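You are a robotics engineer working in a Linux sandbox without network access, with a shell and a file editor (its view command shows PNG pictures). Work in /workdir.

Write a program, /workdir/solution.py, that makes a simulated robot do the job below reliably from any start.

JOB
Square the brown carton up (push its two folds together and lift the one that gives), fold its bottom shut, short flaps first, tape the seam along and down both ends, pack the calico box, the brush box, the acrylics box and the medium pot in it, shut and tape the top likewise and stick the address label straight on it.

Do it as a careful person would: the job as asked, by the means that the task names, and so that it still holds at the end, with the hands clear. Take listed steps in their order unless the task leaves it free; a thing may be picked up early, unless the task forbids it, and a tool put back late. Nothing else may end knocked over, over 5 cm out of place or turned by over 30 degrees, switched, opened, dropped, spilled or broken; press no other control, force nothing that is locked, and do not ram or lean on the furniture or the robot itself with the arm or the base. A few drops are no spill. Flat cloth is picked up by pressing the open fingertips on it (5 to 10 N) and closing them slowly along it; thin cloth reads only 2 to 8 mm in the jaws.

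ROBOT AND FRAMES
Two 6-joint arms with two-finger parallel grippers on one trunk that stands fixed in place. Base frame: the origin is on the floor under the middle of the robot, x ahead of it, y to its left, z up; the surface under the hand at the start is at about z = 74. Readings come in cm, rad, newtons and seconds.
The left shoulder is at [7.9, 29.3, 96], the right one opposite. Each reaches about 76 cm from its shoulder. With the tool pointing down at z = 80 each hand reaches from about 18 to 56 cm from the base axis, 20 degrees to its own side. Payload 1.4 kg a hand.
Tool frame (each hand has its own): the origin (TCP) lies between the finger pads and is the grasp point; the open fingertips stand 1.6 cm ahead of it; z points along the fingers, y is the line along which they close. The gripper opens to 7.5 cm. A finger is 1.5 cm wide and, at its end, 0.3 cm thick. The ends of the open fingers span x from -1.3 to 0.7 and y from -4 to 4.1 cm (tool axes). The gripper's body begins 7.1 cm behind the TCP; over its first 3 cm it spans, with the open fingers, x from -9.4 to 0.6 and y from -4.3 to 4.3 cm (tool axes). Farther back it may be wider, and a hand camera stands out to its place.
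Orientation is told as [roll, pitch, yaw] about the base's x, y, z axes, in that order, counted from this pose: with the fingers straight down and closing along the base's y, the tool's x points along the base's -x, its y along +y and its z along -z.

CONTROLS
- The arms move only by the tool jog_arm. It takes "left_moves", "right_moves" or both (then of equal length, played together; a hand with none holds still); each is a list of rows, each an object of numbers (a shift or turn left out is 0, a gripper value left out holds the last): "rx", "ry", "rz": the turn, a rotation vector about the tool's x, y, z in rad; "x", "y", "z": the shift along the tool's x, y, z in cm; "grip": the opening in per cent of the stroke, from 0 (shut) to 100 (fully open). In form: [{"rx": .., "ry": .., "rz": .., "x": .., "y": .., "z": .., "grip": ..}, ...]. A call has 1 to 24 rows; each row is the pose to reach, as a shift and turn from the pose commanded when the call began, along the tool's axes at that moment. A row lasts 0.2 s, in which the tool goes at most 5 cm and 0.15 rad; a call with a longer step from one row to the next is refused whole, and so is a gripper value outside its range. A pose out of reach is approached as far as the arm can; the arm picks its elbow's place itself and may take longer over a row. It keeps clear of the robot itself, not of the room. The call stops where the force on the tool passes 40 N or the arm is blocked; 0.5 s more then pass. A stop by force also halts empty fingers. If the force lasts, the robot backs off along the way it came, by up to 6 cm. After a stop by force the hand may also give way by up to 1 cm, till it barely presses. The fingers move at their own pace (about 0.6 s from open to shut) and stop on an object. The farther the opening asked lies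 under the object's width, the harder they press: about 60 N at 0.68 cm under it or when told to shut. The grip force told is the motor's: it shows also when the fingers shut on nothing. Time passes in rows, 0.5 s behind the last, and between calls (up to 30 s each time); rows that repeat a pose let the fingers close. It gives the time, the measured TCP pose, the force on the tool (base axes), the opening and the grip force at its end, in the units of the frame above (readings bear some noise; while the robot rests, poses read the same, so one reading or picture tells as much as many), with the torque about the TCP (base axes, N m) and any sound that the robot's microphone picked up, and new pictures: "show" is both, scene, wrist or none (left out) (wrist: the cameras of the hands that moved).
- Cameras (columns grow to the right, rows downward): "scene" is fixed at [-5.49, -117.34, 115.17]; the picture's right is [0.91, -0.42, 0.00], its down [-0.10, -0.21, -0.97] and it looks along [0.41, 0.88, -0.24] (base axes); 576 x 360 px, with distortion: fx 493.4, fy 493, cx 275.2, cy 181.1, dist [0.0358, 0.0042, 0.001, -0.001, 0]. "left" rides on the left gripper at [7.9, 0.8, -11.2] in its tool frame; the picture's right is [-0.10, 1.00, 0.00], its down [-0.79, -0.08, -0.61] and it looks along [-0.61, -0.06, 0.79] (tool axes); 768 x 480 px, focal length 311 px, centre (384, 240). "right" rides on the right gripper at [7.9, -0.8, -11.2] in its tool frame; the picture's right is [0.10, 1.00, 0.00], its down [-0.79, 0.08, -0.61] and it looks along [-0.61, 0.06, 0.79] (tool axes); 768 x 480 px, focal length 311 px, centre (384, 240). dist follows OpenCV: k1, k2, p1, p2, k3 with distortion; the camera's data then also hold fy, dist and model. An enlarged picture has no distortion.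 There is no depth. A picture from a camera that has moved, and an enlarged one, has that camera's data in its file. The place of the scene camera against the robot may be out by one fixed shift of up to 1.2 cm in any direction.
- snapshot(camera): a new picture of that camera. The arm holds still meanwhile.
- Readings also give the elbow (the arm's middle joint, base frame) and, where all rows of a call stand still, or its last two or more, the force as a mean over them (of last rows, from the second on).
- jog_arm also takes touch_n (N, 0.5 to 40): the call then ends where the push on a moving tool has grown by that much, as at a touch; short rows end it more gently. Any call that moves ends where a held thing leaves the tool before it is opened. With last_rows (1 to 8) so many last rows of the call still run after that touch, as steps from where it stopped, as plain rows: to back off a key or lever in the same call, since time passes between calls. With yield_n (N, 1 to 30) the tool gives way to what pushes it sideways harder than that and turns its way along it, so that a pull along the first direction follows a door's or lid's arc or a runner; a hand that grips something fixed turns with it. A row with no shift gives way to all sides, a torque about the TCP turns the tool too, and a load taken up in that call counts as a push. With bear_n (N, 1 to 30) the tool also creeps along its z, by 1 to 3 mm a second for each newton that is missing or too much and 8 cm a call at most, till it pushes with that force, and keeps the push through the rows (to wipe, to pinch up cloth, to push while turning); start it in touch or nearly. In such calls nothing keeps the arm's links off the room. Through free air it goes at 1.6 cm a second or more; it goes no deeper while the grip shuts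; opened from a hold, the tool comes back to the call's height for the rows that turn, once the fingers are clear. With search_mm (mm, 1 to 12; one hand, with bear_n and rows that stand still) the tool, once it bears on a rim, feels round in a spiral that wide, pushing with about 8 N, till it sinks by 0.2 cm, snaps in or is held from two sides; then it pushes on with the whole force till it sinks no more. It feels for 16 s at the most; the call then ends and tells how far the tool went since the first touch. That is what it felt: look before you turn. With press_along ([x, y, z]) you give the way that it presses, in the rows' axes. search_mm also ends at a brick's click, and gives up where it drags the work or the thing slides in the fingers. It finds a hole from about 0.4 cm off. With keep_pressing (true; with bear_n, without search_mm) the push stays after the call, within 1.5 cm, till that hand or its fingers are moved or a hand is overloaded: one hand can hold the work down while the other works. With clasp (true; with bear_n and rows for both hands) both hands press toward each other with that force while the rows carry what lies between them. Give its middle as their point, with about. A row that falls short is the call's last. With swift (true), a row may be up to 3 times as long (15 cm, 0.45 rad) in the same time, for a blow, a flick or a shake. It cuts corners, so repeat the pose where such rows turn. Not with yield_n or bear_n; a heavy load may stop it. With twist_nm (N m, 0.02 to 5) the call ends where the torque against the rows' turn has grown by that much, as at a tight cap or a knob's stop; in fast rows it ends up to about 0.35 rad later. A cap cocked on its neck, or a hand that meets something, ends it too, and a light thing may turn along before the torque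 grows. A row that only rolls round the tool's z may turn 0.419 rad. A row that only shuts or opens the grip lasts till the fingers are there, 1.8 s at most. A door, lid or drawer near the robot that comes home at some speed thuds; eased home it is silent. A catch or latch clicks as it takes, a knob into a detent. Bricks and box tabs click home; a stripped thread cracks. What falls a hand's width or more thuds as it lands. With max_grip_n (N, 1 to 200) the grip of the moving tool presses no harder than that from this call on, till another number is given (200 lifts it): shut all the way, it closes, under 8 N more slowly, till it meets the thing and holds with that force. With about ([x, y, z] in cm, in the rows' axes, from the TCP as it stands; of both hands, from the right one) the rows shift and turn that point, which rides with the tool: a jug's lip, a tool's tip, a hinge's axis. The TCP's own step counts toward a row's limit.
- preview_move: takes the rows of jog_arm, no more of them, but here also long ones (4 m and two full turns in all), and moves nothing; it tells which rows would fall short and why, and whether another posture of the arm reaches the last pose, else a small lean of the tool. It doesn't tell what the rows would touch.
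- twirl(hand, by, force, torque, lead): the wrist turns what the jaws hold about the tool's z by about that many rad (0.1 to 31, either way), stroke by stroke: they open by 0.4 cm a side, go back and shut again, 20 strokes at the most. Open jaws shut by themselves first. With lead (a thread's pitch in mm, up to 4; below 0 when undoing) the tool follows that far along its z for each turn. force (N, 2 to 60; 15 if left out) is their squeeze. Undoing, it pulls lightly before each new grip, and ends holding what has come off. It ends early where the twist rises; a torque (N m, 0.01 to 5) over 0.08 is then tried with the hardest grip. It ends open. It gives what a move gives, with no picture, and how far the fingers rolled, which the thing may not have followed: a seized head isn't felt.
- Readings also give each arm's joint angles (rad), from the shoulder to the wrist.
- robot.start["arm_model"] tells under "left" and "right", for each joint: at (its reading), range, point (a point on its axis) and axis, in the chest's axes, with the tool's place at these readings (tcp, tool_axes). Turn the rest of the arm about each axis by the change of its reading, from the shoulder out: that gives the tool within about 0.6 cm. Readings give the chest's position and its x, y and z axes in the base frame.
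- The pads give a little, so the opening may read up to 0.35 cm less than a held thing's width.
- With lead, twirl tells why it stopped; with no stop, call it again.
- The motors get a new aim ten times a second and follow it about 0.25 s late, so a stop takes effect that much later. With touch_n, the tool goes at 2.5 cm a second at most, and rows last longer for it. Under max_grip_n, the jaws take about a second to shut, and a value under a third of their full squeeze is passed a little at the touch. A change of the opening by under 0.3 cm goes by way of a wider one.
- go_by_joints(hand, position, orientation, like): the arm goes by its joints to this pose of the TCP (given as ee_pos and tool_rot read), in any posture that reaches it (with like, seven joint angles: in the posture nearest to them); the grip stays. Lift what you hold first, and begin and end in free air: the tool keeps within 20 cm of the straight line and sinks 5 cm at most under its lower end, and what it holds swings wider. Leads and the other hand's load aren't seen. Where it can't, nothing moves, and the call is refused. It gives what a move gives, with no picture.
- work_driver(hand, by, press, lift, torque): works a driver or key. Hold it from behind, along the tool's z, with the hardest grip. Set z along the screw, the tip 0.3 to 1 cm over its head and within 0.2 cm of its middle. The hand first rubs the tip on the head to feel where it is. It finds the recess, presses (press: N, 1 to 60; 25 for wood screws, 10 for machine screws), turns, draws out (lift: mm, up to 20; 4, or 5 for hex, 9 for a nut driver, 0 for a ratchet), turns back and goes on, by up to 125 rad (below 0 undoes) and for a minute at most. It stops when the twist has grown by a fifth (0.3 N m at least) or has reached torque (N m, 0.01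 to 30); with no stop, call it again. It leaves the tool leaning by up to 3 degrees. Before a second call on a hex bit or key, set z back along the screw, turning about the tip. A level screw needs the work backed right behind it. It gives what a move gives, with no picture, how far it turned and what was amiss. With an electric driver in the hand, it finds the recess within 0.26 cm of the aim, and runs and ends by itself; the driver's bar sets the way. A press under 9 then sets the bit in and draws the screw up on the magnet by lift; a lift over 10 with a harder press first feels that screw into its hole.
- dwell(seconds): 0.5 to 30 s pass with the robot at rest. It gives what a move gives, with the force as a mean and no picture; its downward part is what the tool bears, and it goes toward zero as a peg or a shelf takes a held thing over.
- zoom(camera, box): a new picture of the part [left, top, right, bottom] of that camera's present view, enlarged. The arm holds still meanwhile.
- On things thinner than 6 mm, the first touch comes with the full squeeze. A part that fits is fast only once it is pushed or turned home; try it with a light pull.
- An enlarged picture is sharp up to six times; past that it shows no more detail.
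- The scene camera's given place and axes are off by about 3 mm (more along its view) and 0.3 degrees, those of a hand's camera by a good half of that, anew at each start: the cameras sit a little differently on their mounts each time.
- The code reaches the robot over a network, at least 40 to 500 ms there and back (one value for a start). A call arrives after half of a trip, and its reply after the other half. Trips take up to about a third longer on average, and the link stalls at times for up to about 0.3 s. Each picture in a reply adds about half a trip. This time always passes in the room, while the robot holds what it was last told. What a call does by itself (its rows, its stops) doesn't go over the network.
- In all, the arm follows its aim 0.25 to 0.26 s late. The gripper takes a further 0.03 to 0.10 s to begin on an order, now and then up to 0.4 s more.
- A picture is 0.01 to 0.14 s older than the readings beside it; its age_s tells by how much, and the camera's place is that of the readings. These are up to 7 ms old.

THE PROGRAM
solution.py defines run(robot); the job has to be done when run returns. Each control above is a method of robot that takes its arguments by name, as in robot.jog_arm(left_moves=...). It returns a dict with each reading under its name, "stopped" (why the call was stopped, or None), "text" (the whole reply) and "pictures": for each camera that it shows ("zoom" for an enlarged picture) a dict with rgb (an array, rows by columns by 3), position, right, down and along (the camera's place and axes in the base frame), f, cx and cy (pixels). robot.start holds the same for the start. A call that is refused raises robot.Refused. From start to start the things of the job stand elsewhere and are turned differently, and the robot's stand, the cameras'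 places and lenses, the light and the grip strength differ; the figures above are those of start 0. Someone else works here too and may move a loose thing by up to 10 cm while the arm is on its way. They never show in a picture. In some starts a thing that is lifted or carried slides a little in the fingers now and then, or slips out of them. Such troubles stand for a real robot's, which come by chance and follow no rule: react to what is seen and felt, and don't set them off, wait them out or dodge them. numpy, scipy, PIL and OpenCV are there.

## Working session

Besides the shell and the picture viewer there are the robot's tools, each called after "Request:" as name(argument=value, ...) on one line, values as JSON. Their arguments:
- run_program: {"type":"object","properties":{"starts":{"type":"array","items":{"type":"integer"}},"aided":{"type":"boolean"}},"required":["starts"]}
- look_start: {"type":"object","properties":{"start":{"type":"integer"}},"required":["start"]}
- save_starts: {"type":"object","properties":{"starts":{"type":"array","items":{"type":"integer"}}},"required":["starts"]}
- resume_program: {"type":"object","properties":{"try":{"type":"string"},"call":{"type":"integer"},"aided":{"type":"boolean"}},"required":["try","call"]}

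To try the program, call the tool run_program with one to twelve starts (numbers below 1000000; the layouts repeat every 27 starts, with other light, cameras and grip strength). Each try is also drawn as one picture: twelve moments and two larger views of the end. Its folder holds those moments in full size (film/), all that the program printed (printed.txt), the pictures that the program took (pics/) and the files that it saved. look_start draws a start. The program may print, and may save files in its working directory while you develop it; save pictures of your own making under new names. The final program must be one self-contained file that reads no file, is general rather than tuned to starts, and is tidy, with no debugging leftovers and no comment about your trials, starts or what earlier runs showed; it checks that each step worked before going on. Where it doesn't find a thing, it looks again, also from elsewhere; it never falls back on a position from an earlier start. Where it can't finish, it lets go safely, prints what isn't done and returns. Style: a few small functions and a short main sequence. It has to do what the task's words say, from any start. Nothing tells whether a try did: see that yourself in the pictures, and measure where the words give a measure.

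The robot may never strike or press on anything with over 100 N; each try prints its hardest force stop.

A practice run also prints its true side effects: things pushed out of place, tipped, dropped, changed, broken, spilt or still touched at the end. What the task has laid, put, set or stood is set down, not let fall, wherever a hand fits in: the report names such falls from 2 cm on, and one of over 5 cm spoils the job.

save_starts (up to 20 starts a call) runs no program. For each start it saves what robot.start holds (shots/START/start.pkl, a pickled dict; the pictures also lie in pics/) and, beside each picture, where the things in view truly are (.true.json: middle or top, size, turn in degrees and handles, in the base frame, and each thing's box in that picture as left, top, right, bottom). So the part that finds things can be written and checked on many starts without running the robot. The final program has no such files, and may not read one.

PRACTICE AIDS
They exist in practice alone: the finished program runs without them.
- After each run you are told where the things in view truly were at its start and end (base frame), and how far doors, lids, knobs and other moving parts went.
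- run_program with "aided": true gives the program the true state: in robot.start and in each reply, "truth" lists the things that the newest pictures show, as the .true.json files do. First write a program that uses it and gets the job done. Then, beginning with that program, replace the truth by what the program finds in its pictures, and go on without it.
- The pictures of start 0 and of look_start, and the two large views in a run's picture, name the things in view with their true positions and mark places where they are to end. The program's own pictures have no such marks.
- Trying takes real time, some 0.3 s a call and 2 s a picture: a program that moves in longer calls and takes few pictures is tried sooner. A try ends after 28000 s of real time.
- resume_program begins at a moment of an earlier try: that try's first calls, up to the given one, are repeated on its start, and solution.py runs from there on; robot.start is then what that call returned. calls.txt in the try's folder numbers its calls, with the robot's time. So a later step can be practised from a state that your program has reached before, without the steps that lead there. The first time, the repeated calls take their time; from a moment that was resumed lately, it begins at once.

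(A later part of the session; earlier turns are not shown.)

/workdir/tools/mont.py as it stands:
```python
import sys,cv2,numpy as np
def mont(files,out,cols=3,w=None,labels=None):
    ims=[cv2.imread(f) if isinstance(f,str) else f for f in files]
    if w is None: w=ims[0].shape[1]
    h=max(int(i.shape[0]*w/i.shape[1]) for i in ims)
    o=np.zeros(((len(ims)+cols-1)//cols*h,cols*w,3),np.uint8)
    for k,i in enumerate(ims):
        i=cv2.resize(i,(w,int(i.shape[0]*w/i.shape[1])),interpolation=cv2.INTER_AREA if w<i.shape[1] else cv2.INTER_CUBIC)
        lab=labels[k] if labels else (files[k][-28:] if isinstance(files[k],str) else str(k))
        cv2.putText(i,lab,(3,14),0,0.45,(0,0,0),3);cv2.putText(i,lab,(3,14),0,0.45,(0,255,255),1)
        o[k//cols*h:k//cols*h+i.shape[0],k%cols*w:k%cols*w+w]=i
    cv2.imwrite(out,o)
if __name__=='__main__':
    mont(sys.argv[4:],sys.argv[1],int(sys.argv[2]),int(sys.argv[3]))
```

```bash
cd /workdir && cat show | head -3; for f in e39 e9 e10 e12 e15 e38; do echo "#### $f"; cat exp/$f.py; done
```

```text
#!/bin/bash
# usage: ./show [cols] [width] [glob]  : montage of the last run's views + its log
cd /workdir; n=$(ls -d runs/* | tail -1 | cut -d_ -f1); date +%T
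#### e39
def experiment(rig,S):
    F=flat_frame(); at=apply(F,[0,-5,8]); Y=F[:3,1]; Z=F[:3,2]; A,B=rig.left,rig.right
    L=lambda y,z,t=0.35: F@hand_at([-1,y,z],[0.25,-t,-1],[-1,0,0])
    R=lambda y,z,t=-0.15: F@hand_at([-1,y,z],[0.4,t,-1],[-1,0,0])
    rig.swing(L(12,8),R(-28,8),grips=dict(left=0,right=0),hold=3)
    rig.move(L(12,0.3),R(-28,0.5),speed=6)
    rig.move((L(12,0.3),-15*Z),R(-26.3,0.5),speed=3); say('touch','l','r')
    rig.move((L(12,0.3),-15*Z-12*Y),(R(-26.3,0.5),12*Y),speed=3); say('12','l','r')
    for dz in (0,2,3,4,4):
        T=B.fk(B.sent); d=T[:3,:3].T@(Z*dz); n=10
        r=rig.robot.jog_arm(right_moves=[dict(x=float(d[0]*k/n),y=float(d[1]*k/n),z=float(d[2]*k/n)) for k in range(1,n+1)],bear_n=28,press_along=[float(v) for v in T[:3,:3].T@Y])
        A.read(r); B.read(r); say(f'bear{dz}','l','r'); shot('b',at,28); print(TR('left wall')['now'],TR('brown carton')['tilt'])
        if TR('left wall')['now']>10: break
#### e9
def experiment(rig,S):
    F=flat_frame(); S['F']=F; at=apply(F,[0,-5,8]); X,Y,Z=F[:3,:3].T
    L=lambda x,z: F@hand_at([x,2,z],[0.05,-0.45,-1],[0,1,0])
    al=[0.4,0.72,-0.57]; cs=[-1,0,0]; T=F@hand_at([0,0,0],al,cs); own=TIP+[0,-np.sign(T[2,1])*3.9,0]
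    R=lambda y,z: F@hand_at([-2,y,z],al,cs,own)
    rig.swing(L(-13.5,6),R(-29,7),grips=dict(left=0,right=7.5),hold=3); say('above','l','r')
    rig.move(L(-13.5,0),R(-27.5,0),speed=5,hold=2); say('low','l','r'); print(tipF(rig.left,F),tipF(rig.right,F,own))
    zl=tipF(rig.left,F)[2]; zr=tipF(rig.right,F,own)[2]
    rig.move([L(-13.5,zl+0.7),L(-11.6,zl+0.7)],speed=3); say('shave','l'); print(tipF(rig.left,F))
    rig.move(L(-11.6,zl+0.3),speed=2); rig.left.push=-12*Z
    rig.move(L(-11.6,zl+0.3)); say('pin','l'); print(tipF(rig.left,F)); shot('pin',cams='l')
    checkpoint('pin',S)
    rig.move(right=R(-25.3,zr),speed=3); say('push','l','r'); shot('push',cams='r'); print(tipF(rig.right,F,own))
    def arc(a,r):
        a=np.radians(a); return R(-11-r*np.cos(a)-0.2*np.sin(a),0.35+r*np.sin(a)-0.3*np.cos(a))
    rig.move(right=[arc(a,r) for a,r in((8,14),(15,13.8),(25,13.6))],speed=3); say('25','l','r'); shot('25',at,28,cams='lr')
    checkpoint('25',S)
    if TR('back wall')['now']>170: return
    cur=25
    for top in(60,90,110):
        rig.move(right=[arc(a,13) for a in range(cur,top+1,5)],speed=8); say(f'{top}','l','r'); shot(f'{top}',at,28); say('')
        rig.move(right=[arc(a,13) for a in range(top,20,-5)],speed=8,hold=4); say(f'back','l','r')
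    shot('end',at,28); say('')
#### e10
def experiment(rig,S):
    F=S['F']; at=apply(F,[0,-5,8]); X,Y,Z=F[:3,:3].T
    al=[0.4,0.66,-0.64]; cs=[-1,0,0]; T=F@hand_at([0,0,0],al,cs); own=TIP+[0,-np.sign(T[2,1])*1.3,0]
    R=lambda y,z: F@hand_at([-9.5,y,z],al,cs,own)
    rig.move(left=F@hand_at([-11.6,2,1.1],[0.42,-0.45,-1],[0,1,0]),speed=8); say('lean','l'); print(tipF(rig.left,F))
    rig.move(right=R(-27.8,3),grips=dict(right=2.3),hold=3)
    rig.move(right=R(-27.8,0),speed=5,hold=2); say('low','l','r'); print(tipF(rig.right,F,own))
    zr=tipF(rig.right,F,own)[2]
    rig.move(right=R(-25.0,zr),speed=3); say('push','l','r'); shot('push',cams='r'); print(tipF(rig.right,F,own))
    def arc(a,r):
        a=np.radians(a); return R(-10.9-r*np.cos(a)-0.2*np.sin(a),0.35+r*np.sin(a)-0.0*np.cos(a))
    rig.move(right=[arc(a,r) for a,r in((8,14),(15,13.8))],speed=3); say('15','l','r'); shot('15',cams='lr')
    rig.move(right=[arc(a,r) for a,r in((20,13.7),(25,13.6))],speed=3); say('25','l','r'); shot('25',cams='lr')
    checkpoint('25',S)
    if TR('back wall')['now']>170: return
    cur=25
    for top in(60,90,110):
        rig.move(right=[arc(a,13) for a in range(cur,top+1,5)],speed=8); say(f'{top}','l','r'); shot(f'{top}',cams='l'); say('')
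        rig.move(right=[arc(a,13) for a in range(top,20,-5)],speed=8,hold=4); say(f'back','l','r')
    shot('end',at,28); say('')
#### e12
def experiment(rig,S):
    F=S['F']; at=apply(F,[0,-5,8]); X,Y,Z=F[:3,:3].T
    al=[0.5,0.7,-0.5]; cs=[-1,0,0]
    R=lambda y,z,x=-4: F@hand_at([x,y,z],al,cs)
    def arc(a,r):
        a=np.radians(a); return R(-11.3-r*np.cos(a)-0.6*np.sin(a),0.35+r*np.sin(a)-0.6*np.cos(a))
    T=rig.right.pose@shift(z=-8)
    while rig.move(right=T,speed=10,hold=4): pass
    shot('rel',cams='r'); say('released','l','r')
    rig.left.push=0*Z
    L=lambda x,y,z: F@hand_at([x,y,z],[0.9,-0.6,-0.8],[0,1,0])
    rig.move(left=[L(-12,1,3),L(-9.3,-1,3),L(-9.3,-1,1.2)],speed=8); rig.left.push=-12*Z; rig.move(left=L(-9.3,-1,1.)); shot('pin',cams='r'); say('pin','l')
    checkpoint('rel',S)
    rig.move(right=R(-26,18),grips=dict(right=0))
    for top in(125,145):
        a0=180-TR('back wall')['now']
        rig.move(right=[arc(a0-25,12)])
        rig.move(right=[arc(a,12) for a in range(int(a0)-20,top+1,5)],speed=8); shot(f'{top}',cams='r'); say(f'{top}','l','r')
        checkpoint(f'{top}',S)
        rig.move(right=[arc(a,12) for a in range(top,40,-5)],speed=10,hold=4); shot(f'r{top}',cams='r'); say(f'back','l','r')
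        checkpoint(f'r{top}',S)
    rig.robot.dwell(seconds=10); shot('end',at,28); say('')
#### e15
def experiment(rig,S):
    F=S['F']; L,R=rig.left,rig.right; at=[46,-14,88]
    c0,p0,c1,p1=np.array([48.65,-11.45,81.85]),-75,np.array([45.5,-16,86.3]),-45
    def K(c,psi,r): G['carton']=(shift(*c)@turn('z',psi)@turn('x',45+r),)
    def left(c,psi,r,d=0): return spit(c,psi)@shift(z=-11.35-d)@turn('z',r)@turn('y',30)@shift(*-TIP)
    def right(c,psi,d=0): return shift(*c)@turn('z',psi)@hand_at([11.35+d,0,0],[-0.42,0.75,-0.5],[0,-0.5,-0.75],TIP+[0,4.05,0])
    K(c0,p0,45)
    L.push=np.zeros(3)
    rig.move([shift(-4,0,6)@L.pose,shift(-6,16,10)@L.pose,shift(z=6)@left(c0,p0,45,4)],[shift(0,-3,2)@R.pose,right(c0,p0,4),right(c0,p0,3)]); say('around')
    rig.move(left(c0,p0,45,1.5),right(c0,p0,1.5),grips=dict(left=7.5,right=7.5),hold=3); say('pre','l','r')
    rig.move(left(c0,p0,45,0),right(c0,p0,0),speed=3)
    def go(c,psi,r,n=1,f=6,**k):
        A=turn('z',psi)[:3,0]; L.push,R.push=f*A,-f*A; K(c,psi,r)
        c_,p_,r_=S.get('last',(c,psi,r)); S['last']=c,psi,r; s=np.linspace(0,1,n+1)[1:]; G['carton']=None if n>1 else G['carton']
        return rig.move([left(c_+(c-c_)*t,p_+(psi-p_)*t,r_+(r-r_)*t) for t in s],[right(c_+(c-c_)*t,p_+(psi-p_)*t) for t in s],speed=8,**k)
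    go(c0,p0,45,f=3); go(c0,p0,45); shot('clasp',at,30); say('clasp','l','r')
    up=lambda c:np.r_[c[:2],90.5]
    go(up(c0),p0,45); shot('up',at,30); say('up','l','r')
    go(up(c1),p1,-45,n=9); shot('turned',at,30); say('turned','l','r')
    go(c1,p1,-45); shot('down',at,30); say('down','l','r')
    go(c1,p1,-45,f=0)
    while rig.move(left(c1,p1,-45,3),right(c1,p1,3),speed=5): pass
    rig.move(shift(z=14)@left(c1,p1,0,8),shift(z=6)@right(c1,p1,4)); shot('off',at,30,cams='ls'); say('off','l','r'); print(truthK())
    checkpoint('stand',S)
#### e38
def clasp(c,psi,r,d=0,f=0):
    A=turn('z',psi)[:3,0]
    return (spit(c,psi)@shift(z=-11.35-d)@turn('z',r)@turn('y',30)@shift(*-TIP),f*A),(shift(*c)@turn('z',psi)@hand_at([11.35+d,0,0],[-0.42,0.75,-0.5],[0,-0.5,-0.75],TIP+[0,4.05,0]),-f*A)
def both(rig,*ks,**o): return rig.move(*map(list,zip(*[clasp(*k) for k in ks])),**o)
def quarter(rig,c0,p0,c1,p1):
    at=[45,-15,86]; c0,c1=np.array(c0),np.array(c1); up=lambda c:np.r_[c[:2],90.5]
    both(rig,(c0,p0,45,2),grips=dict(left=7.5,right=7.5),hold=2); rig.settle('left','right'); say('pre','l','r')
    both(rig,(c0,p0,45,0),(c0,p0,45,0,6),speed=3); say('clasp','l','r')
    both(rig,*[(up(c0+(c1-c0)*t),p0+(p1-p0)*t,45-90*t,0,6) for t in np.linspace(0,1,10)],speed=8); shot('turned',at,28); say('turned','l','r')
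    both(rig,(c1,p1,-45,0,6),speed=6); say('down','l','r')
    both(rig,(c1,p1,-45,0,0),(c1,p1,-45,3),speed=5); shot('off',at,28); say('off')
def centre():
    T=G['rec'].truth; return (np.array(T['brown carton']['centre'])+T['back wall']['centre'])/2, wrap(T['brown carton']['yaw']+45,180)-45
def experiment(rig,S):
    C=S['C']; L,R=rig.left,rig.right; held=G['held']=S['held']; Z=17.55
    g=lambda x,z,th,fx,fz: (C@gunC(x,Z+z,th)@inv(held),C[:3,:3]@[fx,0,fz])
    rig.move(right=[g(-12.6,-5,50,2,0),g(-13,-5,30,2,0),g(-15,-5,30,0,0)],speed=4)
    P=L.fk(L.goal); rig.move([(P,FREE),shift(z=5)@P],[g(-16,-3,30,0,0),g(-16,6,30,0,0)],speed=10)
    rig.swing([0.3,0.3,1.3,1.0,1.3,0]); rig.move(right=g(20,6,20,0,0))
    T=S['Gn']@inv(held); rig.swing(right=shift(z=13)@T); rig.move(right=shift(z=2)@T,hold=2); rig.settle('right'); say('over','r')
    rig.move(right=T,speed=3); R.weight=0; R.bias*=0; rig.move(right=T); say('laid','r'); rig.grip(right=6); G['held']=None; R.tip=TIP
    rig.move(right=shift(z=12)@T); shot('gun',cams='r'); others()
    rig.swing(cam_at(L,apply(C,[-26,8,26]),apply(C,[-11,0,14])),hold=3); shot('near',cams='l'); say('near'); checkpoint('taped',S)
    c,p=centre(); print(c,p); G['carton']=(shift(*c)@turn('z',p),(90,90))
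    a,b=clasp(c,p,45,5); rig.swing(shift(z=6)@a[0],shift(z=6)@b[0]); G['carton']=None
    quarter(rig,c,p,[45,-16,81.85],-45); c,p=centre() if not G.get('dry') else ([45,-16,81.85],-45); print(c,p); checkpoint('lying',S)
    quarter(rig,c,p,[45,-16,79.15],-45); print(centre())
    a,b=clasp([45,-16,79.15],-45,-45,5); rig.move(shift(z=18)@a[0],shift(z=18)@b[0]); shot('end',cams='lr'); S['C']=truthK('top'); checkpoint('upright',S)
```

```bash
cd /workdir && for f in e27 e29 e31 e32 e35 e37; do echo "#### $f"; cat exp/$f.py; done; cat tools/dry.py tools/env.py
```

```text
#### e27
def experiment(rig,S):
    C=S['C']=shift(45.2,-16,74)@turn('z',-41); L,R=rig.left,rig.right; at=[45,-14,92]; H=16.8
    def K(s,l=0): G['carton']=(C@shift(z=12.3),(s,l))
    def P(a,r,o,y): u,z=onflap(a,r,o); return np.array([11+u,y,H+z])
    def Q(a,x,r=6,o=0.8): u,z=onflap(a,r,o); return np.array([x,7.5+u,H+.4+z])
    left=lambda a: C@hand_at(P(a,4.5,0.6,-7.0)*[-1,1,1],dirn(5,30),[0,0,-1],[0.5,0,1.6])
    def jaws(s,a,r,x,o,h=0,p=30): return C@shift(0,7.5*s,H+.4)@turn('x',s*a)@hand_at([x,(.17+o)*s,r],dirn(h,p),[0,0,-1],[.5,0,1.6])
    right=lambda a: C@hand_at(P(a,5.5,0.7,np.interp(a,[0,90],[-1.5,1.5])),dirn(90,np.interp(a,[0,90,130],[40,68,75])),[0,-1,0])
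    lright=lambda a,up=0: C@shift(z=up)@hand_at(Q(a,2,7.5,.35)*[1,-1,1],dirn(90,18),[0,0,-1],[0.6,0,-0.4])
    K(0)
    rig.move([shift(-2,2,2)@left(-30),left(-20)],[shift(z=4)@right(-30),right(-20)],grips=dict(left=7.5,right=0),hold=3); say('pre')
    K(60); rig.move([left(a) for a in range(-10,61,10)],[right(a) for a in range(-10,61,10)],speed=6,hold=0)
    K(100); L.push=np.array([0,0,-5.]); R.push=np.array([0,0,-5.])
    rig.move([left(a) for a in (70,80,90,95)],[right(a) for a in range(70,101,10)],speed=6); say('100','l','r')
    rig.move([jaws(-1,0,-.2,-6.5,-.6,h) for h in np.linspace(8,22,5)],grips=dict(left=[7.5,1.7]),hold=0); say('shut','l')
    rig.move([jaws(-1,a,np.interp(a,[30,70],[-.2,1.2]),-6.5,-.6,22) for a in range(5,71,5)],speed=7,hold=2); shot('roll',at,22,cams='l'); say('roll','l','r'); checkpoint('roll',S)
    G['carton']=None; R.push=np.zeros(3); g=L.fk(L.goal)
    rig.move([g,g],[right(100)@shift(z=-9),lright(50,2)]); say('let go','l','r'); C=truthK()
    R.push=np.array([0,0,-5.]); rig.move(right=lright(48),speed=6,hold=0)
    L.push=np.zeros(3); rig.move([jaws(-1,*k) for k in np.linspace([66,1.8,-6.5,-.4,20],[48,4.5,-8,.5,5],6)],grips=dict(left=[1.8,4.5]),speed=6,hold=2); shot('free',at,22,cams='l');say('free','l','r')
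    rig.move(jaws(-1,48,5,-14,.5),speed=10); say('out','l')
    R.push=np.array([0,0,-10.])
    rig.move([jaws(-1,20,5,-16,0),jaws(1,0,4.5,-16,0,0,20),jaws(1,0,4.5,-14,0,0,20)],[lright(60),lright(75),lright(90)],grips=dict(left=6),hold=1); shot('pre',at,22,cams='l'); say('pre','l','r'); truthK(); S['C']=C; checkpoint('pre',S)
    if not G.get('dry') and TR('front bottom flap')['now']<80: return
    pinch=lambda a: jaws(1,a,4.5,-7.5,0,0,20)
    rig.move(pinch(0),speed=10); rig.grip(25,left=0); say('pinch','l')
    rig.move([pinch(a) for a in range(5,51,5)],speed=8); shot('50',at,22); say('50','l','r'); checkpoint('50',S)
    R.push=np.zeros(3); L.push=np.array([0,0,-5.]); rig.move([pinch(50)]*2,[lright(65),lright(45,1.5)]); say('lift','l')
    rig.move([pinch(a) for a in range(55,81,5)],speed=8,hold=10); shot('80',at,22); say('80','l')
    L.push=np.zeros(3); rig.move([pinch(a) for a in range(75,39,-5)],speed=8,grips=dict(left=[0.8,1.5,4])); say('open','l')
    rig.move(jaws(1,40,6,-15,0,0,20),lright(45,6)@shift(z=-6)); shot('end',at,22); say('end'); S['C']=truthK(); checkpoint('tent',S)
#### e29
def experiment(rig,S):
    C=S['C']=shift(45.2,-16,74)@turn('z',-41); L,R=rig.left,rig.right; at=[45,-14,92]; H=16.8
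    def K(s,l=0): G['carton']=(C@shift(z=12.3),(s,l))
    def P(a,r,o,y): u,z=onflap(a,r,o); return np.array([11+u,y,H+z])
    def Q(a,x,r=6,o=0.8): u,z=onflap(a,r,o); return np.array([x,7.5+u,H+.4+z])
    left=lambda a: C@hand_at(P(a,4.5,0.6,-7.0)*[-1,1,1],dirn(5,30),[0,0,-1],[0.5,0,1.6])
    def jaws(s,a,r,x,o,h=0,p=30): return C@shift(0,7.5*s,H+.4)@turn('x',s*a)@hand_at([x,(.17+o)*s,r],dirn(h,p),[0,0,-1],[.5,0,1.6])
    right=lambda a: C@hand_at(P(a,5.5,0.7,np.interp(a,[0,90],[-1.5,1.5])),dirn(90,np.interp(a,[0,90,130],[40,68,75])),[0,-1,0])
    lright=lambda a,up=0: C@shift(z=up)@hand_at(Q(a,3,7.5,.35)*[1,-1,1],dirn(90,14),[0,0,-1],[0.6,0,-1.6])
    G['carton']=None; first=lambda a: jaws(-1,a,np.interp(a,[30,70,90],[-.2,1.2,2]),-6.5,np.interp(a,[60,90],[-.6,0]),22)
    rig.move([first(a) for a in range(75,91,5)],speed=7,hold=14); shot('roll',at,22,cams='l'); say('roll','l','r')
    L.push=np.zeros(3); rig.move([first(a) for a in range(80,39,-10)],grips=dict(left=[1.7,2.5])); say('back','l')
    rig.move([jaws(-1,38,2.5,-7.5,0,15),jaws(-1,38,5,-14,0,10)],grips=dict(left=4),speed=8); shot('out',at,22); say('out','l')
    R.push=np.zeros(3); rig.move([jaws(-1,20,8,-17,0),jaws(1,0,4.5,-17,0,0,20)],[right(100)@shift(z=-9),lright(38,2)]); shot('off',at,22); say('off'); C=truthK()
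    rig.move(right=lright(45),speed=6,hold=0); R.push=np.array([0,0,-8.]); rig.move(right=[lright(50),lright(60)],speed=5,hold=2); say('60','r')
    rig.move([jaws(1,0,4.5,-15,0,0,20)]*2,[lright(75),lright(90)],grips=dict(left=6),speed=6,hold=1); shot('pre',at,22,cams='l'); say('pre','l','r'); truthK(); S['C']=C; checkpoint('pre',S)
    if not G.get('dry') and TR('front bottom flap')['now']<80: return
    pinch=lambda a: jaws(1,a,4.5,-7.5,0,0,20)
    rig.move(pinch(0),speed=10); rig.grip(25,left=0); say('pinch','l')
    rig.move([pinch(a) for a in range(5,51,5)],speed=8); shot('50',at,22); say('50','l','r'); checkpoint('50',S)
    R.push=np.zeros(3); L.push=np.array([0,0,-5.]); rig.move([pinch(50)]*2,[lright(65),lright(45,1.5)]); say('lift','l')
    rig.move([pinch(a) for a in range(55,81,5)],speed=8,hold=10); shot('80',at,22); say('80','l')
    L.push=np.zeros(3); rig.move([pinch(a) for a in range(75,39,-5)],speed=8,grips=dict(left=[0.8,1.5,4])); say('open','l')
    rig.move(jaws(1,40,6,-15,0,0,20),lright(45,6)@shift(z=-6)); shot('end',at,22); say('end'); S['C']=truthK(); checkpoint('tent',S)
#### e31
def experiment(rig,S):
    C=S['C']; L,R=rig.left,rig.right; at=[47,-17,93]; H=17.2
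    def Q(s,a,x,r=6,o=0.35): u,z=onflap(a,r,o); return np.array([x,s*(7.5+u),H+z])
    def jaws(s,a,r,x,o,h=0,p=30): return C@shift(0,7.5*s,H)@turn('x',s*a)@hand_at([x,(.17+o)*s,r],dirn(h,p),[0,0,-1],[.5,0,1.6])
    bar=lambda a,up=0: C@shift(z=up)@hand_at(Q(-1,a,3,7.5),dirn(90,14),[0,0,-1],[0.6,0,-1.6])
    right=lambda a,o=.45: C@hand_at(Q(-1,a,7,5.5,o),dirn(90,40),[0,0,-1],[.5,0,1.6])
    left=lambda a,up=0: C@shift(z=up)@hand_at(Q(1,a,1,7.5),dirn(-72,8),[0,0,-1],[.6,0,-0.8])
    pinch=lambda a,x=-7.5: jaws(1,a,4.5,x,0,0,20)
    R.push=np.zeros(3); rig.move(right=[bar(65),bar(45,1.5)]); shot('off',at,20); say('off'); C=truthK()
    rig.move(right=[right(45,3),right(48,1)])
    rig.move(right=right(55),speed=6,hold=0); R.push=np.array([0,0,-10.]); rig.move(right=[right(a) for a in (60,70,80,90)],speed=6); say('first','r')
    rig.move(pinch(0,-15)); rig.move(pinch(0),speed=10); rig.grip(25,left=0); say('pinch','l')
    rig.move([pinch(a) for a in range(5,76,5)],speed=8,hold=10); shot('75',at,20); say('75','l','r')
    rig.move([pinch(a) for a in range(70,34,-5)],speed=8,grips=dict(left=[0.8,1.5,4])); say('open','l')
    rig.move([jaws(1,35,5,-14,0,0,20),shift(z=6)@jaws(1,10,5,-14,0,-20,15),left(33,3),left(33,1)],grips=dict(left=[4,4,1])); shot('pre',at,20); say('pre','l'); truthK()
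    rig.move(left(45),speed=6,hold=0); L.push=np.array([0,0,-5.]); rig.move([left(a) for a in (50,60,70)],speed=6); say('70','l','r')
    L.push=np.array([0,0,-8.]); rig.move([left(a) for a in (80,90)],speed=6); shot('both',at,20,cams='l'); say('90','l','r')
    L.push=np.array([0,0,-16.]); R.push=np.zeros(3); rig.move([left(90)]*2,[right(90,3),right(90,10)@shift(z=-6)]); shot('held',at,20); say('held','l'); S['C0']=C; S['C']=truthK(); checkpoint('held',S)
#### e32
def experiment(rig,S):
    C=S['C']; L,R=rig.left,rig.right; at=[47,-22,95]; H=17.2
    L.push=np.array([0,0,-8.]); rig.move(shift(z=-.3)@L.pose)
    Gn=gun_truth()@shift(-6,-1.7)@turn('z',6)@shift(6,1.7); phi=np.radians(20)
    grasp=hand_at([-5.5,-1.7,2.8],[np.sin(phi),0,-np.cos(phi)],[np.cos(phi),0,np.sin(phi)],[0,0,0])
    rig.swing(right=shift(z=14)@Gn@grasp,grips=dict(right=6))
    rig.move(right=Gn@shift(z=6)@grasp,hold=2); rig.settle('right')
    rig.move(right=Gn@grasp,speed=8,hold=2); say('at','r')
    rig.grip(right=0); say('grip','r'); shot('grip',cams='r'); others()
    held=G['held']=S['held']=inv(R.pose)@gun_truth() if not G.get('dry') else inv(grasp); S['Gn']=Gn; print(inv(held).round(2).tolist())
    R.weight,R.weight_at,R.tip=4.0,apply(held,[2,0,2.6]),apply(held,ROLLER); R.bias*=0
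    rig.move(right=shift(z=13)@Gn@grasp,speed=10,hold=2); say('lift','r')
    G['carton']=(C@shift(z=12.3),(90,90)); Z=17.55
    g=lambda x,z,th: C@gunC(x,z,th)@inv(held)
    rig.swing(right=g(28,Z,10),hold=3); say('swing','r'); print(roller(C,held))
    rig.move(right=[g(17,Z-5,10),g(14.5,Z-5,10)],speed=10,hold=3); say('near','r'); print(roller(C,held))
    rig.settle('right'); shot('near',at,20); say('near','r'); print(roller(C,held)); others(); checkpoint('near',S)
    rig.move(right=g(12.5,Z-5,10),speed=4); R.push=C[:3,:3]@[-3,0,0]; rig.move(right=g(12.5,Z-5,10),hold=3); shot('touch',at,16); say('touch','r'); print(roller(C,held)); others()
    rig.move(right=g(12.5,Z-.5,10),speed=4); shot('up',at,16); say('up','r','l'); print(roller(C,held)); others(); checkpoint('up',S)
#### e35
def experiment(rig,S):
    C=S['C']; L,R=rig.left,rig.right; at=[48,-23,91]; held=G['held']=S['held']; Z=17.55
    g=lambda x,z,th,fx,fz: (C@gunC(x,Z+z,th)@inv(held),C[:3,:3]@[fx,0,fz])
    def go(*ks,pic=False,speed=3,**k):
        rig.move(right=[g(*a) for a in ks],speed=speed,**k); print(G['rec'].n,ks[-1],roller(C,held))
        if pic: shot('p',apply(C,[min(ks[-1][0]+4,9),0,17]),12)
    go((12.6,-5,5,0,0),(12.6,-5,5,-5,0),(12.6,-.8,5,-5,0),pic=True)
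    go((12.3,.3,8,-3,0)); go((11.8,1,10,-2.5,-2),pic=True); go((11,1.5,12,-2.5,-3)); go((10,1.2,15,-2,-5),pic=True); go((8.5,1.2,15,-2,-7),pic=True); say('top','l'); checkpoint('top',S)
    P=L.fk(L.goal); side=C@shift(0,6.3,0)@inv(C)
    rig.move([(P,FREE),shift(z=1)@P],speed=5); say('lifted','l'); print(roller(C,held)); shot('lifted',at,12)
    rig.move([shift(z=1)@side@P,side@P,(side@P,[0,0,-8])],speed=8); say('side','l'); checkpoint('side',S)
    go((4,1.2,22,-2,-7),pic=True); go((3.5,1.2,22,-1.5,-5),(0,1.2,30,-1.5,-5)); go((-.5,1.2,30,-1,-3.5),(-4,1.2,36,-1,-3.5),pic=True);  go((-4.5,1.2,36,-.7,-2),(-8,1.2,42,-.7,-2),pic=True); say('end','l'); checkpoint('end',S)
#### e37
def experiment(rig,S):
    C=S['C']; L,R=rig.left,rig.right; at=[48,-23,91]; held=G['held']=S['held']; Z=17.55
    g=lambda x,z,th,fx,fz: (C@gunC(x,Z+z,th)@inv(held),C[:3,:3]@[fx,0,fz])
    where=lambda: apply(inv(C)@R.pose@held,ROLLER)
    def go(*ks,pic=False,speed=3,**k):
        rig.move(right=[g(*a) for a in ks],speed=speed,**k); print(G['rec'].n,ks[-1],roller(C,held))
        if pic: shot('p',apply(C,[min(ks[-1][0]+6,9),0,17]),16)
    go((6,1.2,18,-.5,-7),(-8,1.2,42,-.5,-7),speed=5); top=where()[2]; checkpoint('pre',S)
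    for x in np.arange(-10,-15,-.7):
        go((round(x,1),1.2,47,-.5,-6),hold=0)
        if where()[2]<top-.7: break
    go((-12.6,-1,50,0,0)); go((-12.6,-1,50,6,0)); go((-12.6,-5,50,6,0),pic=True); say('down','l'); checkpoint('down',S)
    go((-12.6,-5,50,2,0),(-13,-5,30,2,0))
    for x in(-14,-15,-16,-17,-18,-19): go((x,-5,30,0,0))
    go((-19,8,22,0,0),speed=10); say('up','l'); P=L.fk(L.goal); rig.move([(P,FREE),shift(z=3)@P,shift(-3,14,6)@P],speed=8); shot('done',[44,-18,88],22); say('off'); checkpoint('taped',S)
    rig.swing(right=shift(z=13)@S['Gn']@inv(held)); rig.swing(cam_at(L,apply(C,[-28,5,26]),apply(C,[-11,0,14])),hold=3); shot('near',cams='l')
# dry run of solution.py with an ideal robot (reach and clearance check)
import sys,pickle,os,numpy as np,re
os.makedirs('/workdir/tmp/dry',exist_ok=True);os.chdir('/workdir/tmp/dry');open('out.txt','w').close()
g={'__name__':'sol'};exec(compile(open('/workdir/solution.py').read(),'/workdir/solution.py','exec'),g)
c=dict(g)
for f in('body','clash'): exec(open(f'/workdir/tools/{f}.py').read(),c)
ck=pickle.load(open(g['RESUME'],'rb')); G=g['G']; G['dry']=True
things=c['truth_bodies'](ck['truth'])
class Fake:
    class Refused(Exception): pass
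    def __init__(s):
        s.start=dict(ck['start']);s.start.pop('truth',None);s.a={h:g['Arm'](h,s.start) for h in g['HANDS']};s.q={h:ck['arms'][h].get('sent',ck['arms'][h]['aim']) for h in s.a};s.w={h:ck['arms'][h]['width'] for h in s.a}
    def jog_arm(s,**k):
        r=dict(s.start,text='',stopped=None); Q={}
        for h,a in s.a.items():
            T=a.fk(s.q[h]);worst=9;A=G['rig'].arms[h];Q[h]=[]
            for m in k.get(h+'_moves',[]):
                s.q[h],room=a.ik(T@g['pose']([m['x'],m['y'],m['z']],g['matrix']([m['rx'],m['ry'],m['rz']])));s.w[h]=m.get('grip',s.w[h]/.075)*.075
                Q[h].append(s.q[h])
                if room<worst: worst,qq=room,s.q[h]
            if worst<0.03: r['text']+=f'limit {h} {qq.round(2).tolist()}\n'
            lag=A.lead*g['FRICTION']/(g['FRICTION']+g['PLAY'])+A.strain(A.goal)
            Q[h]=[q-lag+A.offset-A.bias for q in Q[h] or [s.q[h]]]
            r[h+'_joint angles']=list(np.insert(s.q[h]-lag-A.bias,2,0));r[h+'_gripper_width']=max(s.w[h],2.1 if h=='right' and G.get('held') is not None else 0)
        env=dict(things); env.update(c['carton_bodies'](*G['carton']) if G.get('carton') else {}); W={}
        n=max(map(len,Q.values()))
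        for i in sorted(set(list(range(1,n,2))+[n-1])):
            B={h:c['arm_bodies'](G['rig'].arms[h],Q[h][min(i,len(Q[h])-1)],r[h+'_gripper_width'],G.get('held') if h=='right' else None) for h in Q}
            D={'LR':(c['nearest'](B['left'],B['right']),3)}
            for h in B:
                D[h[0]+'E']=c['nearest'](B[h],env,('tipA','tipB','groller')),0.8; D[h[0]+'T']=c['lowest'](B[h],('tipA','tipB')),1.0; D[h[0]+'K']=c['nearest'](B[h],c['TRUNK'],('upper',)),3
                D[h[0]+'G']=c['nearest']({k:B[h][k] for k in('tipA','tipB')},things),0.8
            for key,(d,lim) in D.items():
                if d[0]<lim and (key not in W or d<W[key]): W[key]=d
        for key,d in W.items(): r['text']+=f'{key} {d[0]:.1f} {d[1]}-{d[2]}\n'
        return r
    def snapshot(s,camera): return dict(pictures=ck['start']['pictures'])
    def zoom(s,camera,box): return dict(pictures={'zoom':ck['start']['pictures']['scene']})
    def dwell(s,seconds): return s.jog_arm()
g['keep']=lambda *a:None
g['run'](Fake())
L=open('out.txt').read().split('\n')
for i,l in enumerate(L):
    if not l.startswith(('[','==')) or '!!' in L[i-1]: print(l[:200 if not l.startswith('[') else 24])
import glob,os,pickle,sys,json
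os.environ['OPENBLAS_NUM_THREADS']='1'
for f in sorted(glob.glob('/workdir/src/[a-y]_*.py')): exec(compile(open(f).read(),f,'exec'))
np.set_printoptions(precision=2,suppress=True,linewidth=220)
sys.path.insert(0,'/workdir/tools')
from mont import mont
def load(f):
    d=pickle.load(open(f,'rb')); v=View.__new__(View); v.__dict__.update(d)
    v.rgb=cv2.imdecode(d['rgb'],1); v.free=cv2.imdecode(d['free'],0); v.name=f; return v
def start(s): return pickle.load(open(f'/workdir/shots/{s}/start.pkl','rb'))
def truth0(s):
    T={}
    for c in ['scene','left','right']:
        for t in json.load(open(f'/workdir/shots/{s}/pics/000_{c}.true.json'))['things']: T[t['name'].replace('brown carton ','')]=t
    return T
def draw_box(im,v,T,size,col=(0,255,0),k=1):
    P=np.array([[a,b,c] for a in(-1,1) for b in(-1,1) for c in(-1,1)])*np.array(size)/2; uv=((v.project(apply(T,P))+.5)*k-.5)
    for i in range(8):
        for b in(1,2,4):
            if not i&b: cv2.line(im,tuple((uv[i]*16).astype(int).tolist()),tuple((uv[i|b]*16).astype(int).tolist()),col,1,cv2.LINE_AA,4)
def draw_line(im,v,P,col=(0,255,0),closed=False,k=1):
    cv2.polylines(im,[(((v.project(P)+.5)*k-.5)*16).astype(np.int32)],closed,col,1,cv2.LINE_AA,4)
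```

View /workdir/start0/pics/000_scene.png

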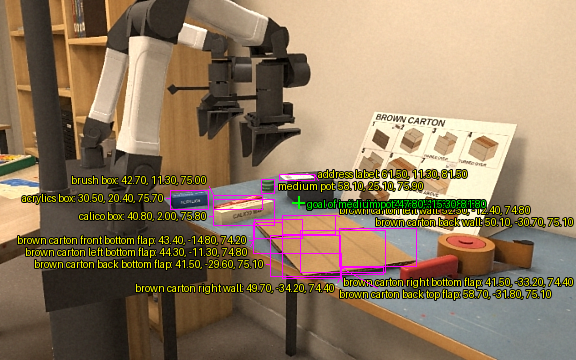

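```bash
cd /workdir; cat tools/lay.py tools/body.py tools/clash.py tools/top.py; ls runs | tail -8
```

```text
exec(open('/workdir/tools/env.py').read())
ims=[];S=2.3
P=lambda p:(np.c_[(45-np.array(p)[...,1].ravel())*S,(85-np.array(p)[...,0].ravel())*S]).astype(np.int32)
for s in range(27):
    T=truth0(s); im=np.full((int(85*S),int(125*S),3),255,np.uint8)
    for y in(30,-30):
        for r in(2,49,66): cv2.circle(im,tuple(P([6,y])[0].tolist()),int(r*S),(200,200,255),1)
    for k,c in(('calico box',(0,200,200)),('brush box',(0,0,200)),('acrylics box',(200,0,0)),('medium pot',(0,160,0)),('label feeder',(0,0,0)),('address label',(200,0,200)),('red tape gun',(0,100,255)),('brown carton',(30,90,140))):
        if k not in T: continue
        t=T[k];a,b=np.array(t['size'][:2])/2;F=shift(*t['centre'])@turn('z',t['yaw'])
        q=[[-a,-b,0],[a,-b,0],[a,b,0],[-a,b,0]]
        if k=='brown carton': cv2.polylines(im,[P(apply(F,q))],True,c,1); q=[[-11,-12.3,0],[25.6,-12.3,0],[25.6,12.3,0],[-11,12.3,0]]
        cv2.polylines(im,[P(apply(F,q))],True,c,1)
    ims.append(im)
    g=T.get('red tape gun'); c=T.get('brown carton'); l=T.get('address label')
    print(s,c and (c['centre'][:2],c['yaw']),g and (g['handles'][0][:2],g['yaw'],round(np.hypot(g['handles'][0][0]-6,g['handles'][0][1]+30))), l and (l['centre'][:2],l['yaw']))
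mont(ims,'tmp/a.png',6)
# boxes (frame index, lo, hi) of the arm; frames: 0 J1,1 upper,2 fore,3 J4,4 J5,5 J6,6 tool
def frames_of(hand,q):
    s=1 if hand=='right' else -1; d=np.degrees(q)
    links=[shift(6,-30*s,96)@turn('z',s*d[0]),shift(2)@turn('y',d[1]),shift(z=26.4)@turn('y',d[2]),shift(-6,0,24.5)@turn('y',d[3]),shift(z=7.4)@turn('x',s*(d[4]-90)),turn('z',s*d[5]),shift(4.4,0,16.63)]
    return list(itertools.accumulate(links,np.matmul))
def corners(lo,hi): return np.array([[a,b,c] for a in(lo[0],hi[0]) for b in(lo[1],hi[1]) for c in(lo[2],hi[2])],float)
def cyl(axis,c,r,a,b):
    o=[]
    for t in np.arange(10)*np.pi/5:
        for e in(a,b):
            p=np.array(c,float); p[axis]=e; p[(axis+1)%3]+=r*np.cos(t); p[(axis+2)%3]+=r*np.sin(t); o.append(p)
    return np.array(o)
def tool_parts(hand,w):
    s=1 if hand=='left' else -1; h=w/2
    tipp=np.r_[corners((-1.0,h,1.7),(0.6,h+.3,1.7)),corners((-2.9,h,-2),(0.6,h+.8,-2))]
    base=np.r_[corners((-2.9,h,-2),(0.6,h+.8,-2)),corners((-9.2,h,-7.1),(0.6,h+2.1,-6.3))]
    return dict(tipA=tipp,tipB=tipp*[1,-1,1],finA=base,finB=base*[1,-1,1],body=corners((-9.4,-4.4,-10),(0.6,4.4,-7.1)),motor=cyl(2,(-4.4,0,0),2.95,-19.5,-10),
      cam=corners((7.1,0.8*s-1.1,-12.9),(9.6,0.8*s+1.1,-10.4)),stalk=corners((-2,0.4*s-.8,-12),(8,0.4*s+.8,-11)))
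def parts(hand,q,w):
    f=frames_of(hand,q)
    P=dict(upper=apply(f[1],corners((-3.2,-4,-3),(3.2,4,29.5))),fore=apply(f[2],corners((-8.6,-2.8,2),(-3.4,2.8,22))),elbow=apply(f[2],corners((-8.6,-4,-3),(3,4,6))),
      j4=apply(f[3],cyl(1,(0,0,0),3.1,-3.6,3.6)),j5=apply(f[3],cyl(0,(0,0,7.4),3.1,-9,-3)),br=apply(f[3],corners((-7,-3.5,-1),(0,3.5,5))))
    P.update({k:apply(f[6],v) for k,v in tool_parts(hand,w).items()}); return P
def draw_parts(im,v,P,col=(0,255,0)):
    for p in P.values(): cv2.polylines(im,[cv2.convexHull(v.project(p).astype(np.int32))],True,col,1,cv2.LINE_AA)
from scipy.spatial import ConvexHull
class Cvx:
    def __init__(s,P,step=1.2):
        P=np.array(P,float); h=ConvexHull(P); s.eq=np.unique(h.equations.round(4),axis=0); pts=[P[h.vertices]]
        E={}
        for f,e in zip(h.simplices,h.equations):
            for a,b in((0,1),(1,2),(0,2)): E.setdefault(tuple(sorted((f[a],f[b]))),[]).append(e)
        for (a,b),e in E.items():
            if len(e)==2 and abs(e[0][:3]@e[1][:3])>0.999: continue
            n=int(np.linalg.norm(P[a]-P[b])/step); pts.append(np.linspace(P[a],P[b],n+2)[1:-1])
        s.pts=np.concatenate(pts); s.c=P.mean(0); s.r=np.linalg.norm(P-s.c,axis=1).max(); s.P=P
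def cdist(A,TA,B,TB,cut=4):
    D=inv(TB)@TA
    d=np.linalg.norm(apply(D,A.c)-B.c)-A.r-B.r
    if d>cut: return d
    return min((apply(D,A.pts)@B.eq[:,:3].T+B.eq[:,3]).max(1).min(),(apply(inv(D),B.pts)@A.eq[:,:3].T+A.eq[:,3]).max(1).min())
_c={}
LINKS=dict(upper=(1,corners((-3.2,-4,-3),(3.2,4,29.5))),fore=(2,corners((-8.6,-2.8,2),(-3.4,2.8,22))),elbow=(2,corners((-8.6,-4,-3),(3,4,6))),j4=(3,cyl(1,(0,0,0),3.1,-3.6,3.6)),j5=(3,cyl(0,(0,0,7.4),3.1,-9,-3)),br=(3,corners((-7,-3.5,-1),(0,3.5,5))))
LINKS={k:(i,Cvx(p)) for k,(i,p) in LINKS.items()}
GUNP={k:Cvx(p) for k,p in dict(ghandle=corners((-15.35,-2.8,1),(-3.4,-.6,4.8)),groll=cyl(2,(3.7,1,0),5.3,0,5.8),groller=cyl(2,(14.15,-5.05,0),1.2,0.2,5.3),gplate=np.array([[x,y,z] for x,y in((-3.8,2.8),(-3.8,-2.4),(14,-5.4),(12.5,-2.3)) for z in(0,.3)])).items()}
def arm_bodies(arm,q,w,held=None):
    f=[shift(*arm.drift)@a for a in frames_of(arm.hand,q)]; key=(arm.hand,round(w,1))
    if key not in _c: _c[key]={k:Cvx(p) for k,p in tool_parts(arm.hand,w).items()}
    B={k:(c,f[i]) for k,(i,c) in LINKS.items()}; B.update({k:(c,f[6]) for k,c in _c[key].items()})
    if held is not None: B.update({k:(c,f[6]@held) for k,c in GUNP.items()})
    return B
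TRUNK={'trunk':(Cvx(cyl(2,(0,0,0),6,60,135)),np.eye(4)),'beam':(Cvx(corners((-4,-36,80),(11,36,90))),np.eye(4))}
def nearest(A,B,skip=()):
    return min(((cdist(*a,*b),ka,kb) for ka,a in A.items() if ka not in skip for kb,b in B.items()),default=(99,'',''))
def lowest(A,skip=()): return min((apply(T,c.P)[:,2].min()-74,k,'table') for k,(c,T) in A.items() if k not in skip)
_W={}
def carton_bodies(K,up=(0,0),down=(0,0)):
    # K: centre of the walls, x along the length, z toward 'up' flaps; (short,long) angles
    B={}
    for n,a,half,wid in(('far',0,11.35,7.5),('lft',90,7.85,11),('near',180,11.35,7.5),('rgt',270,7.85,11)):
        if wid not in _W: _W[wid]=Cvx(corners((-.35,-wid,-4.8),(0,wid,4.8))),Cvx(corners((-.35,-wid+.3,0),(0,wid-.3,7.3)))
        T=K@turn('z',a)@shift(half); B['w'+n]=(_W[wid][0],T)
        B['u'+n]=(_W[wid][1],T@shift(z=4.8)@turn('y',-up[wid>8])); B['d'+n]=(_W[wid][1],T@turn('x',180)@shift(z=4.8)@turn('y',-down[wid>8]))
    return B
def truth_bodies(T):
    return {k:(Cvx(corners(-np.array(t['size'])/2-1e-2,np.array(t['size'])/2)),shift(*t['centre'])@turn('z',t['yaw'])) for k,t in T.items() if k in('calico box','brush box','acrylics box','medium pot','label feeder','address label')}
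exec(open('/workdir/tools/env.py').read())
def top(V,S=5.,z=74):
    fr=shift(100,55,z)@turn('z',-90)@turn('x',180); st=[]
    for v in V:
        im,ok=v.flatten(fr,(145,95),S); im=im.astype(np.float16); im[ok==0]=np.nan; st.append(im)
    st=np.sort(np.array(st),axis=0);n=(~np.isnan(st)).sum(0);im=np.nan_to_num(np.take_along_axis(st,(n//2)[None].clip(0,len(st)-1),0)[0]).astype(np.uint8)[:,:,::-1].copy()
    P=lambda x,y:(int((55-y)*S),int((100-x)*S))
    for x in range(10,101,10): cv2.line(im,P(x,55),P(x,-90),(90,90,90),1);cv2.putText(im,str(x),P(x,55),0,.4,(0,255,255))
    for y in range(-90,51,10): cv2.line(im,P(5,y),P(100,y),(90,90,90),1);cv2.putText(im,str(y),P(6,y),0,.4,(0,255,255))
    return im
if __name__=='__main__':
    mont([top([v for v in map(load,sorted(glob.glob(d+'/v/*.pkl'))) if v.hand]) for d in sys.argv[1:]],'tmp/a.png',2)
048_start22
049_start22
050_start22
051_start22
052_start22
053_start22
054_start22
055_start22
```

```bash
cd /workdir && python3 tools/lay.py
```

```text
0 ([52.0, -15.9], -97.0) None ([61.5, 11.3], -99.0)
1 ([52.3, -15.9], -78.0) None ([45.8, 15.9], -57.0)
2 ([46.9, -5.2], -77.0) None ([48.4, 24.1], -55.0)
3 None None ([55.5, 13.6], -74.0)
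4 None None ([61.1, 2.8], -57.0)
5 ([48.1, -15.1], -98.0) None ([55.2, 11.0], -77.0)
6 ([54.5, -20.2], -84.0) None ([58.1, 16.0], -54.0)
7 ([50.8, -22.6], -79.0) None ([59.9, 8.4], -77.0)
8 ([50.2, -14.5], -93.0) None ([56.5, 12.6], -82.0)
9 ([53.7, -18.7], -81.0) None ([59.9, 12.6], -102.0)
10 ([49.7, -22.2], -78.0) None ([60.4, 4.8], -70.0)
11 ([50.7, -22.5], -79.0) None ([52.4, 11.5], -50.0)
12 ([47.9, -5.0], -74.0) None ([56.1, 21.8], -74.0)
13 ([49.5, -22.4], -78.0) None ([58.7, 9.2], -65.0)
14 ([49.8, -10.3], -69.0) None ([53.5, 16.1], -94.0)
15 ([48.3, -6.8], -78.0) None ([57.5, 22.1], -77.0)
16 ([47.9, -12.0], -74.0) None ([53.3, 22.9], -71.0)
17 ([54.6, -19.2], -100.0) None ([55.4, 9.8], -60.0)
18 ([51.6, -11.8], -82.0) None ([59.9, 23.5], -57.0)
19 ([35.5, -20.7], -131.0) None ([65.8, -2.6], -140.0)
20 None None ([59.6, 4.1], -74.0)
21 ([55.7, -25.7], -101.0) None ([58.5, 6.9], -76.0)
22 ([47.9, -12.0], -74.0) None ([56.1, 14.8], -74.0)
23 ([44.6, -17.0], -91.0) None ([52.0, 16.0], -72.0)
24 ([53.8, -16.2], -85.0) None ([54.6, 11.4], -97.0)
25 ([48.7, -12.6], -87.0) None ([53.1, 14.5], -98.0)
26 ([48.0, -17.3], -54.0) None ([55.4, 9.8], -59.0)
```

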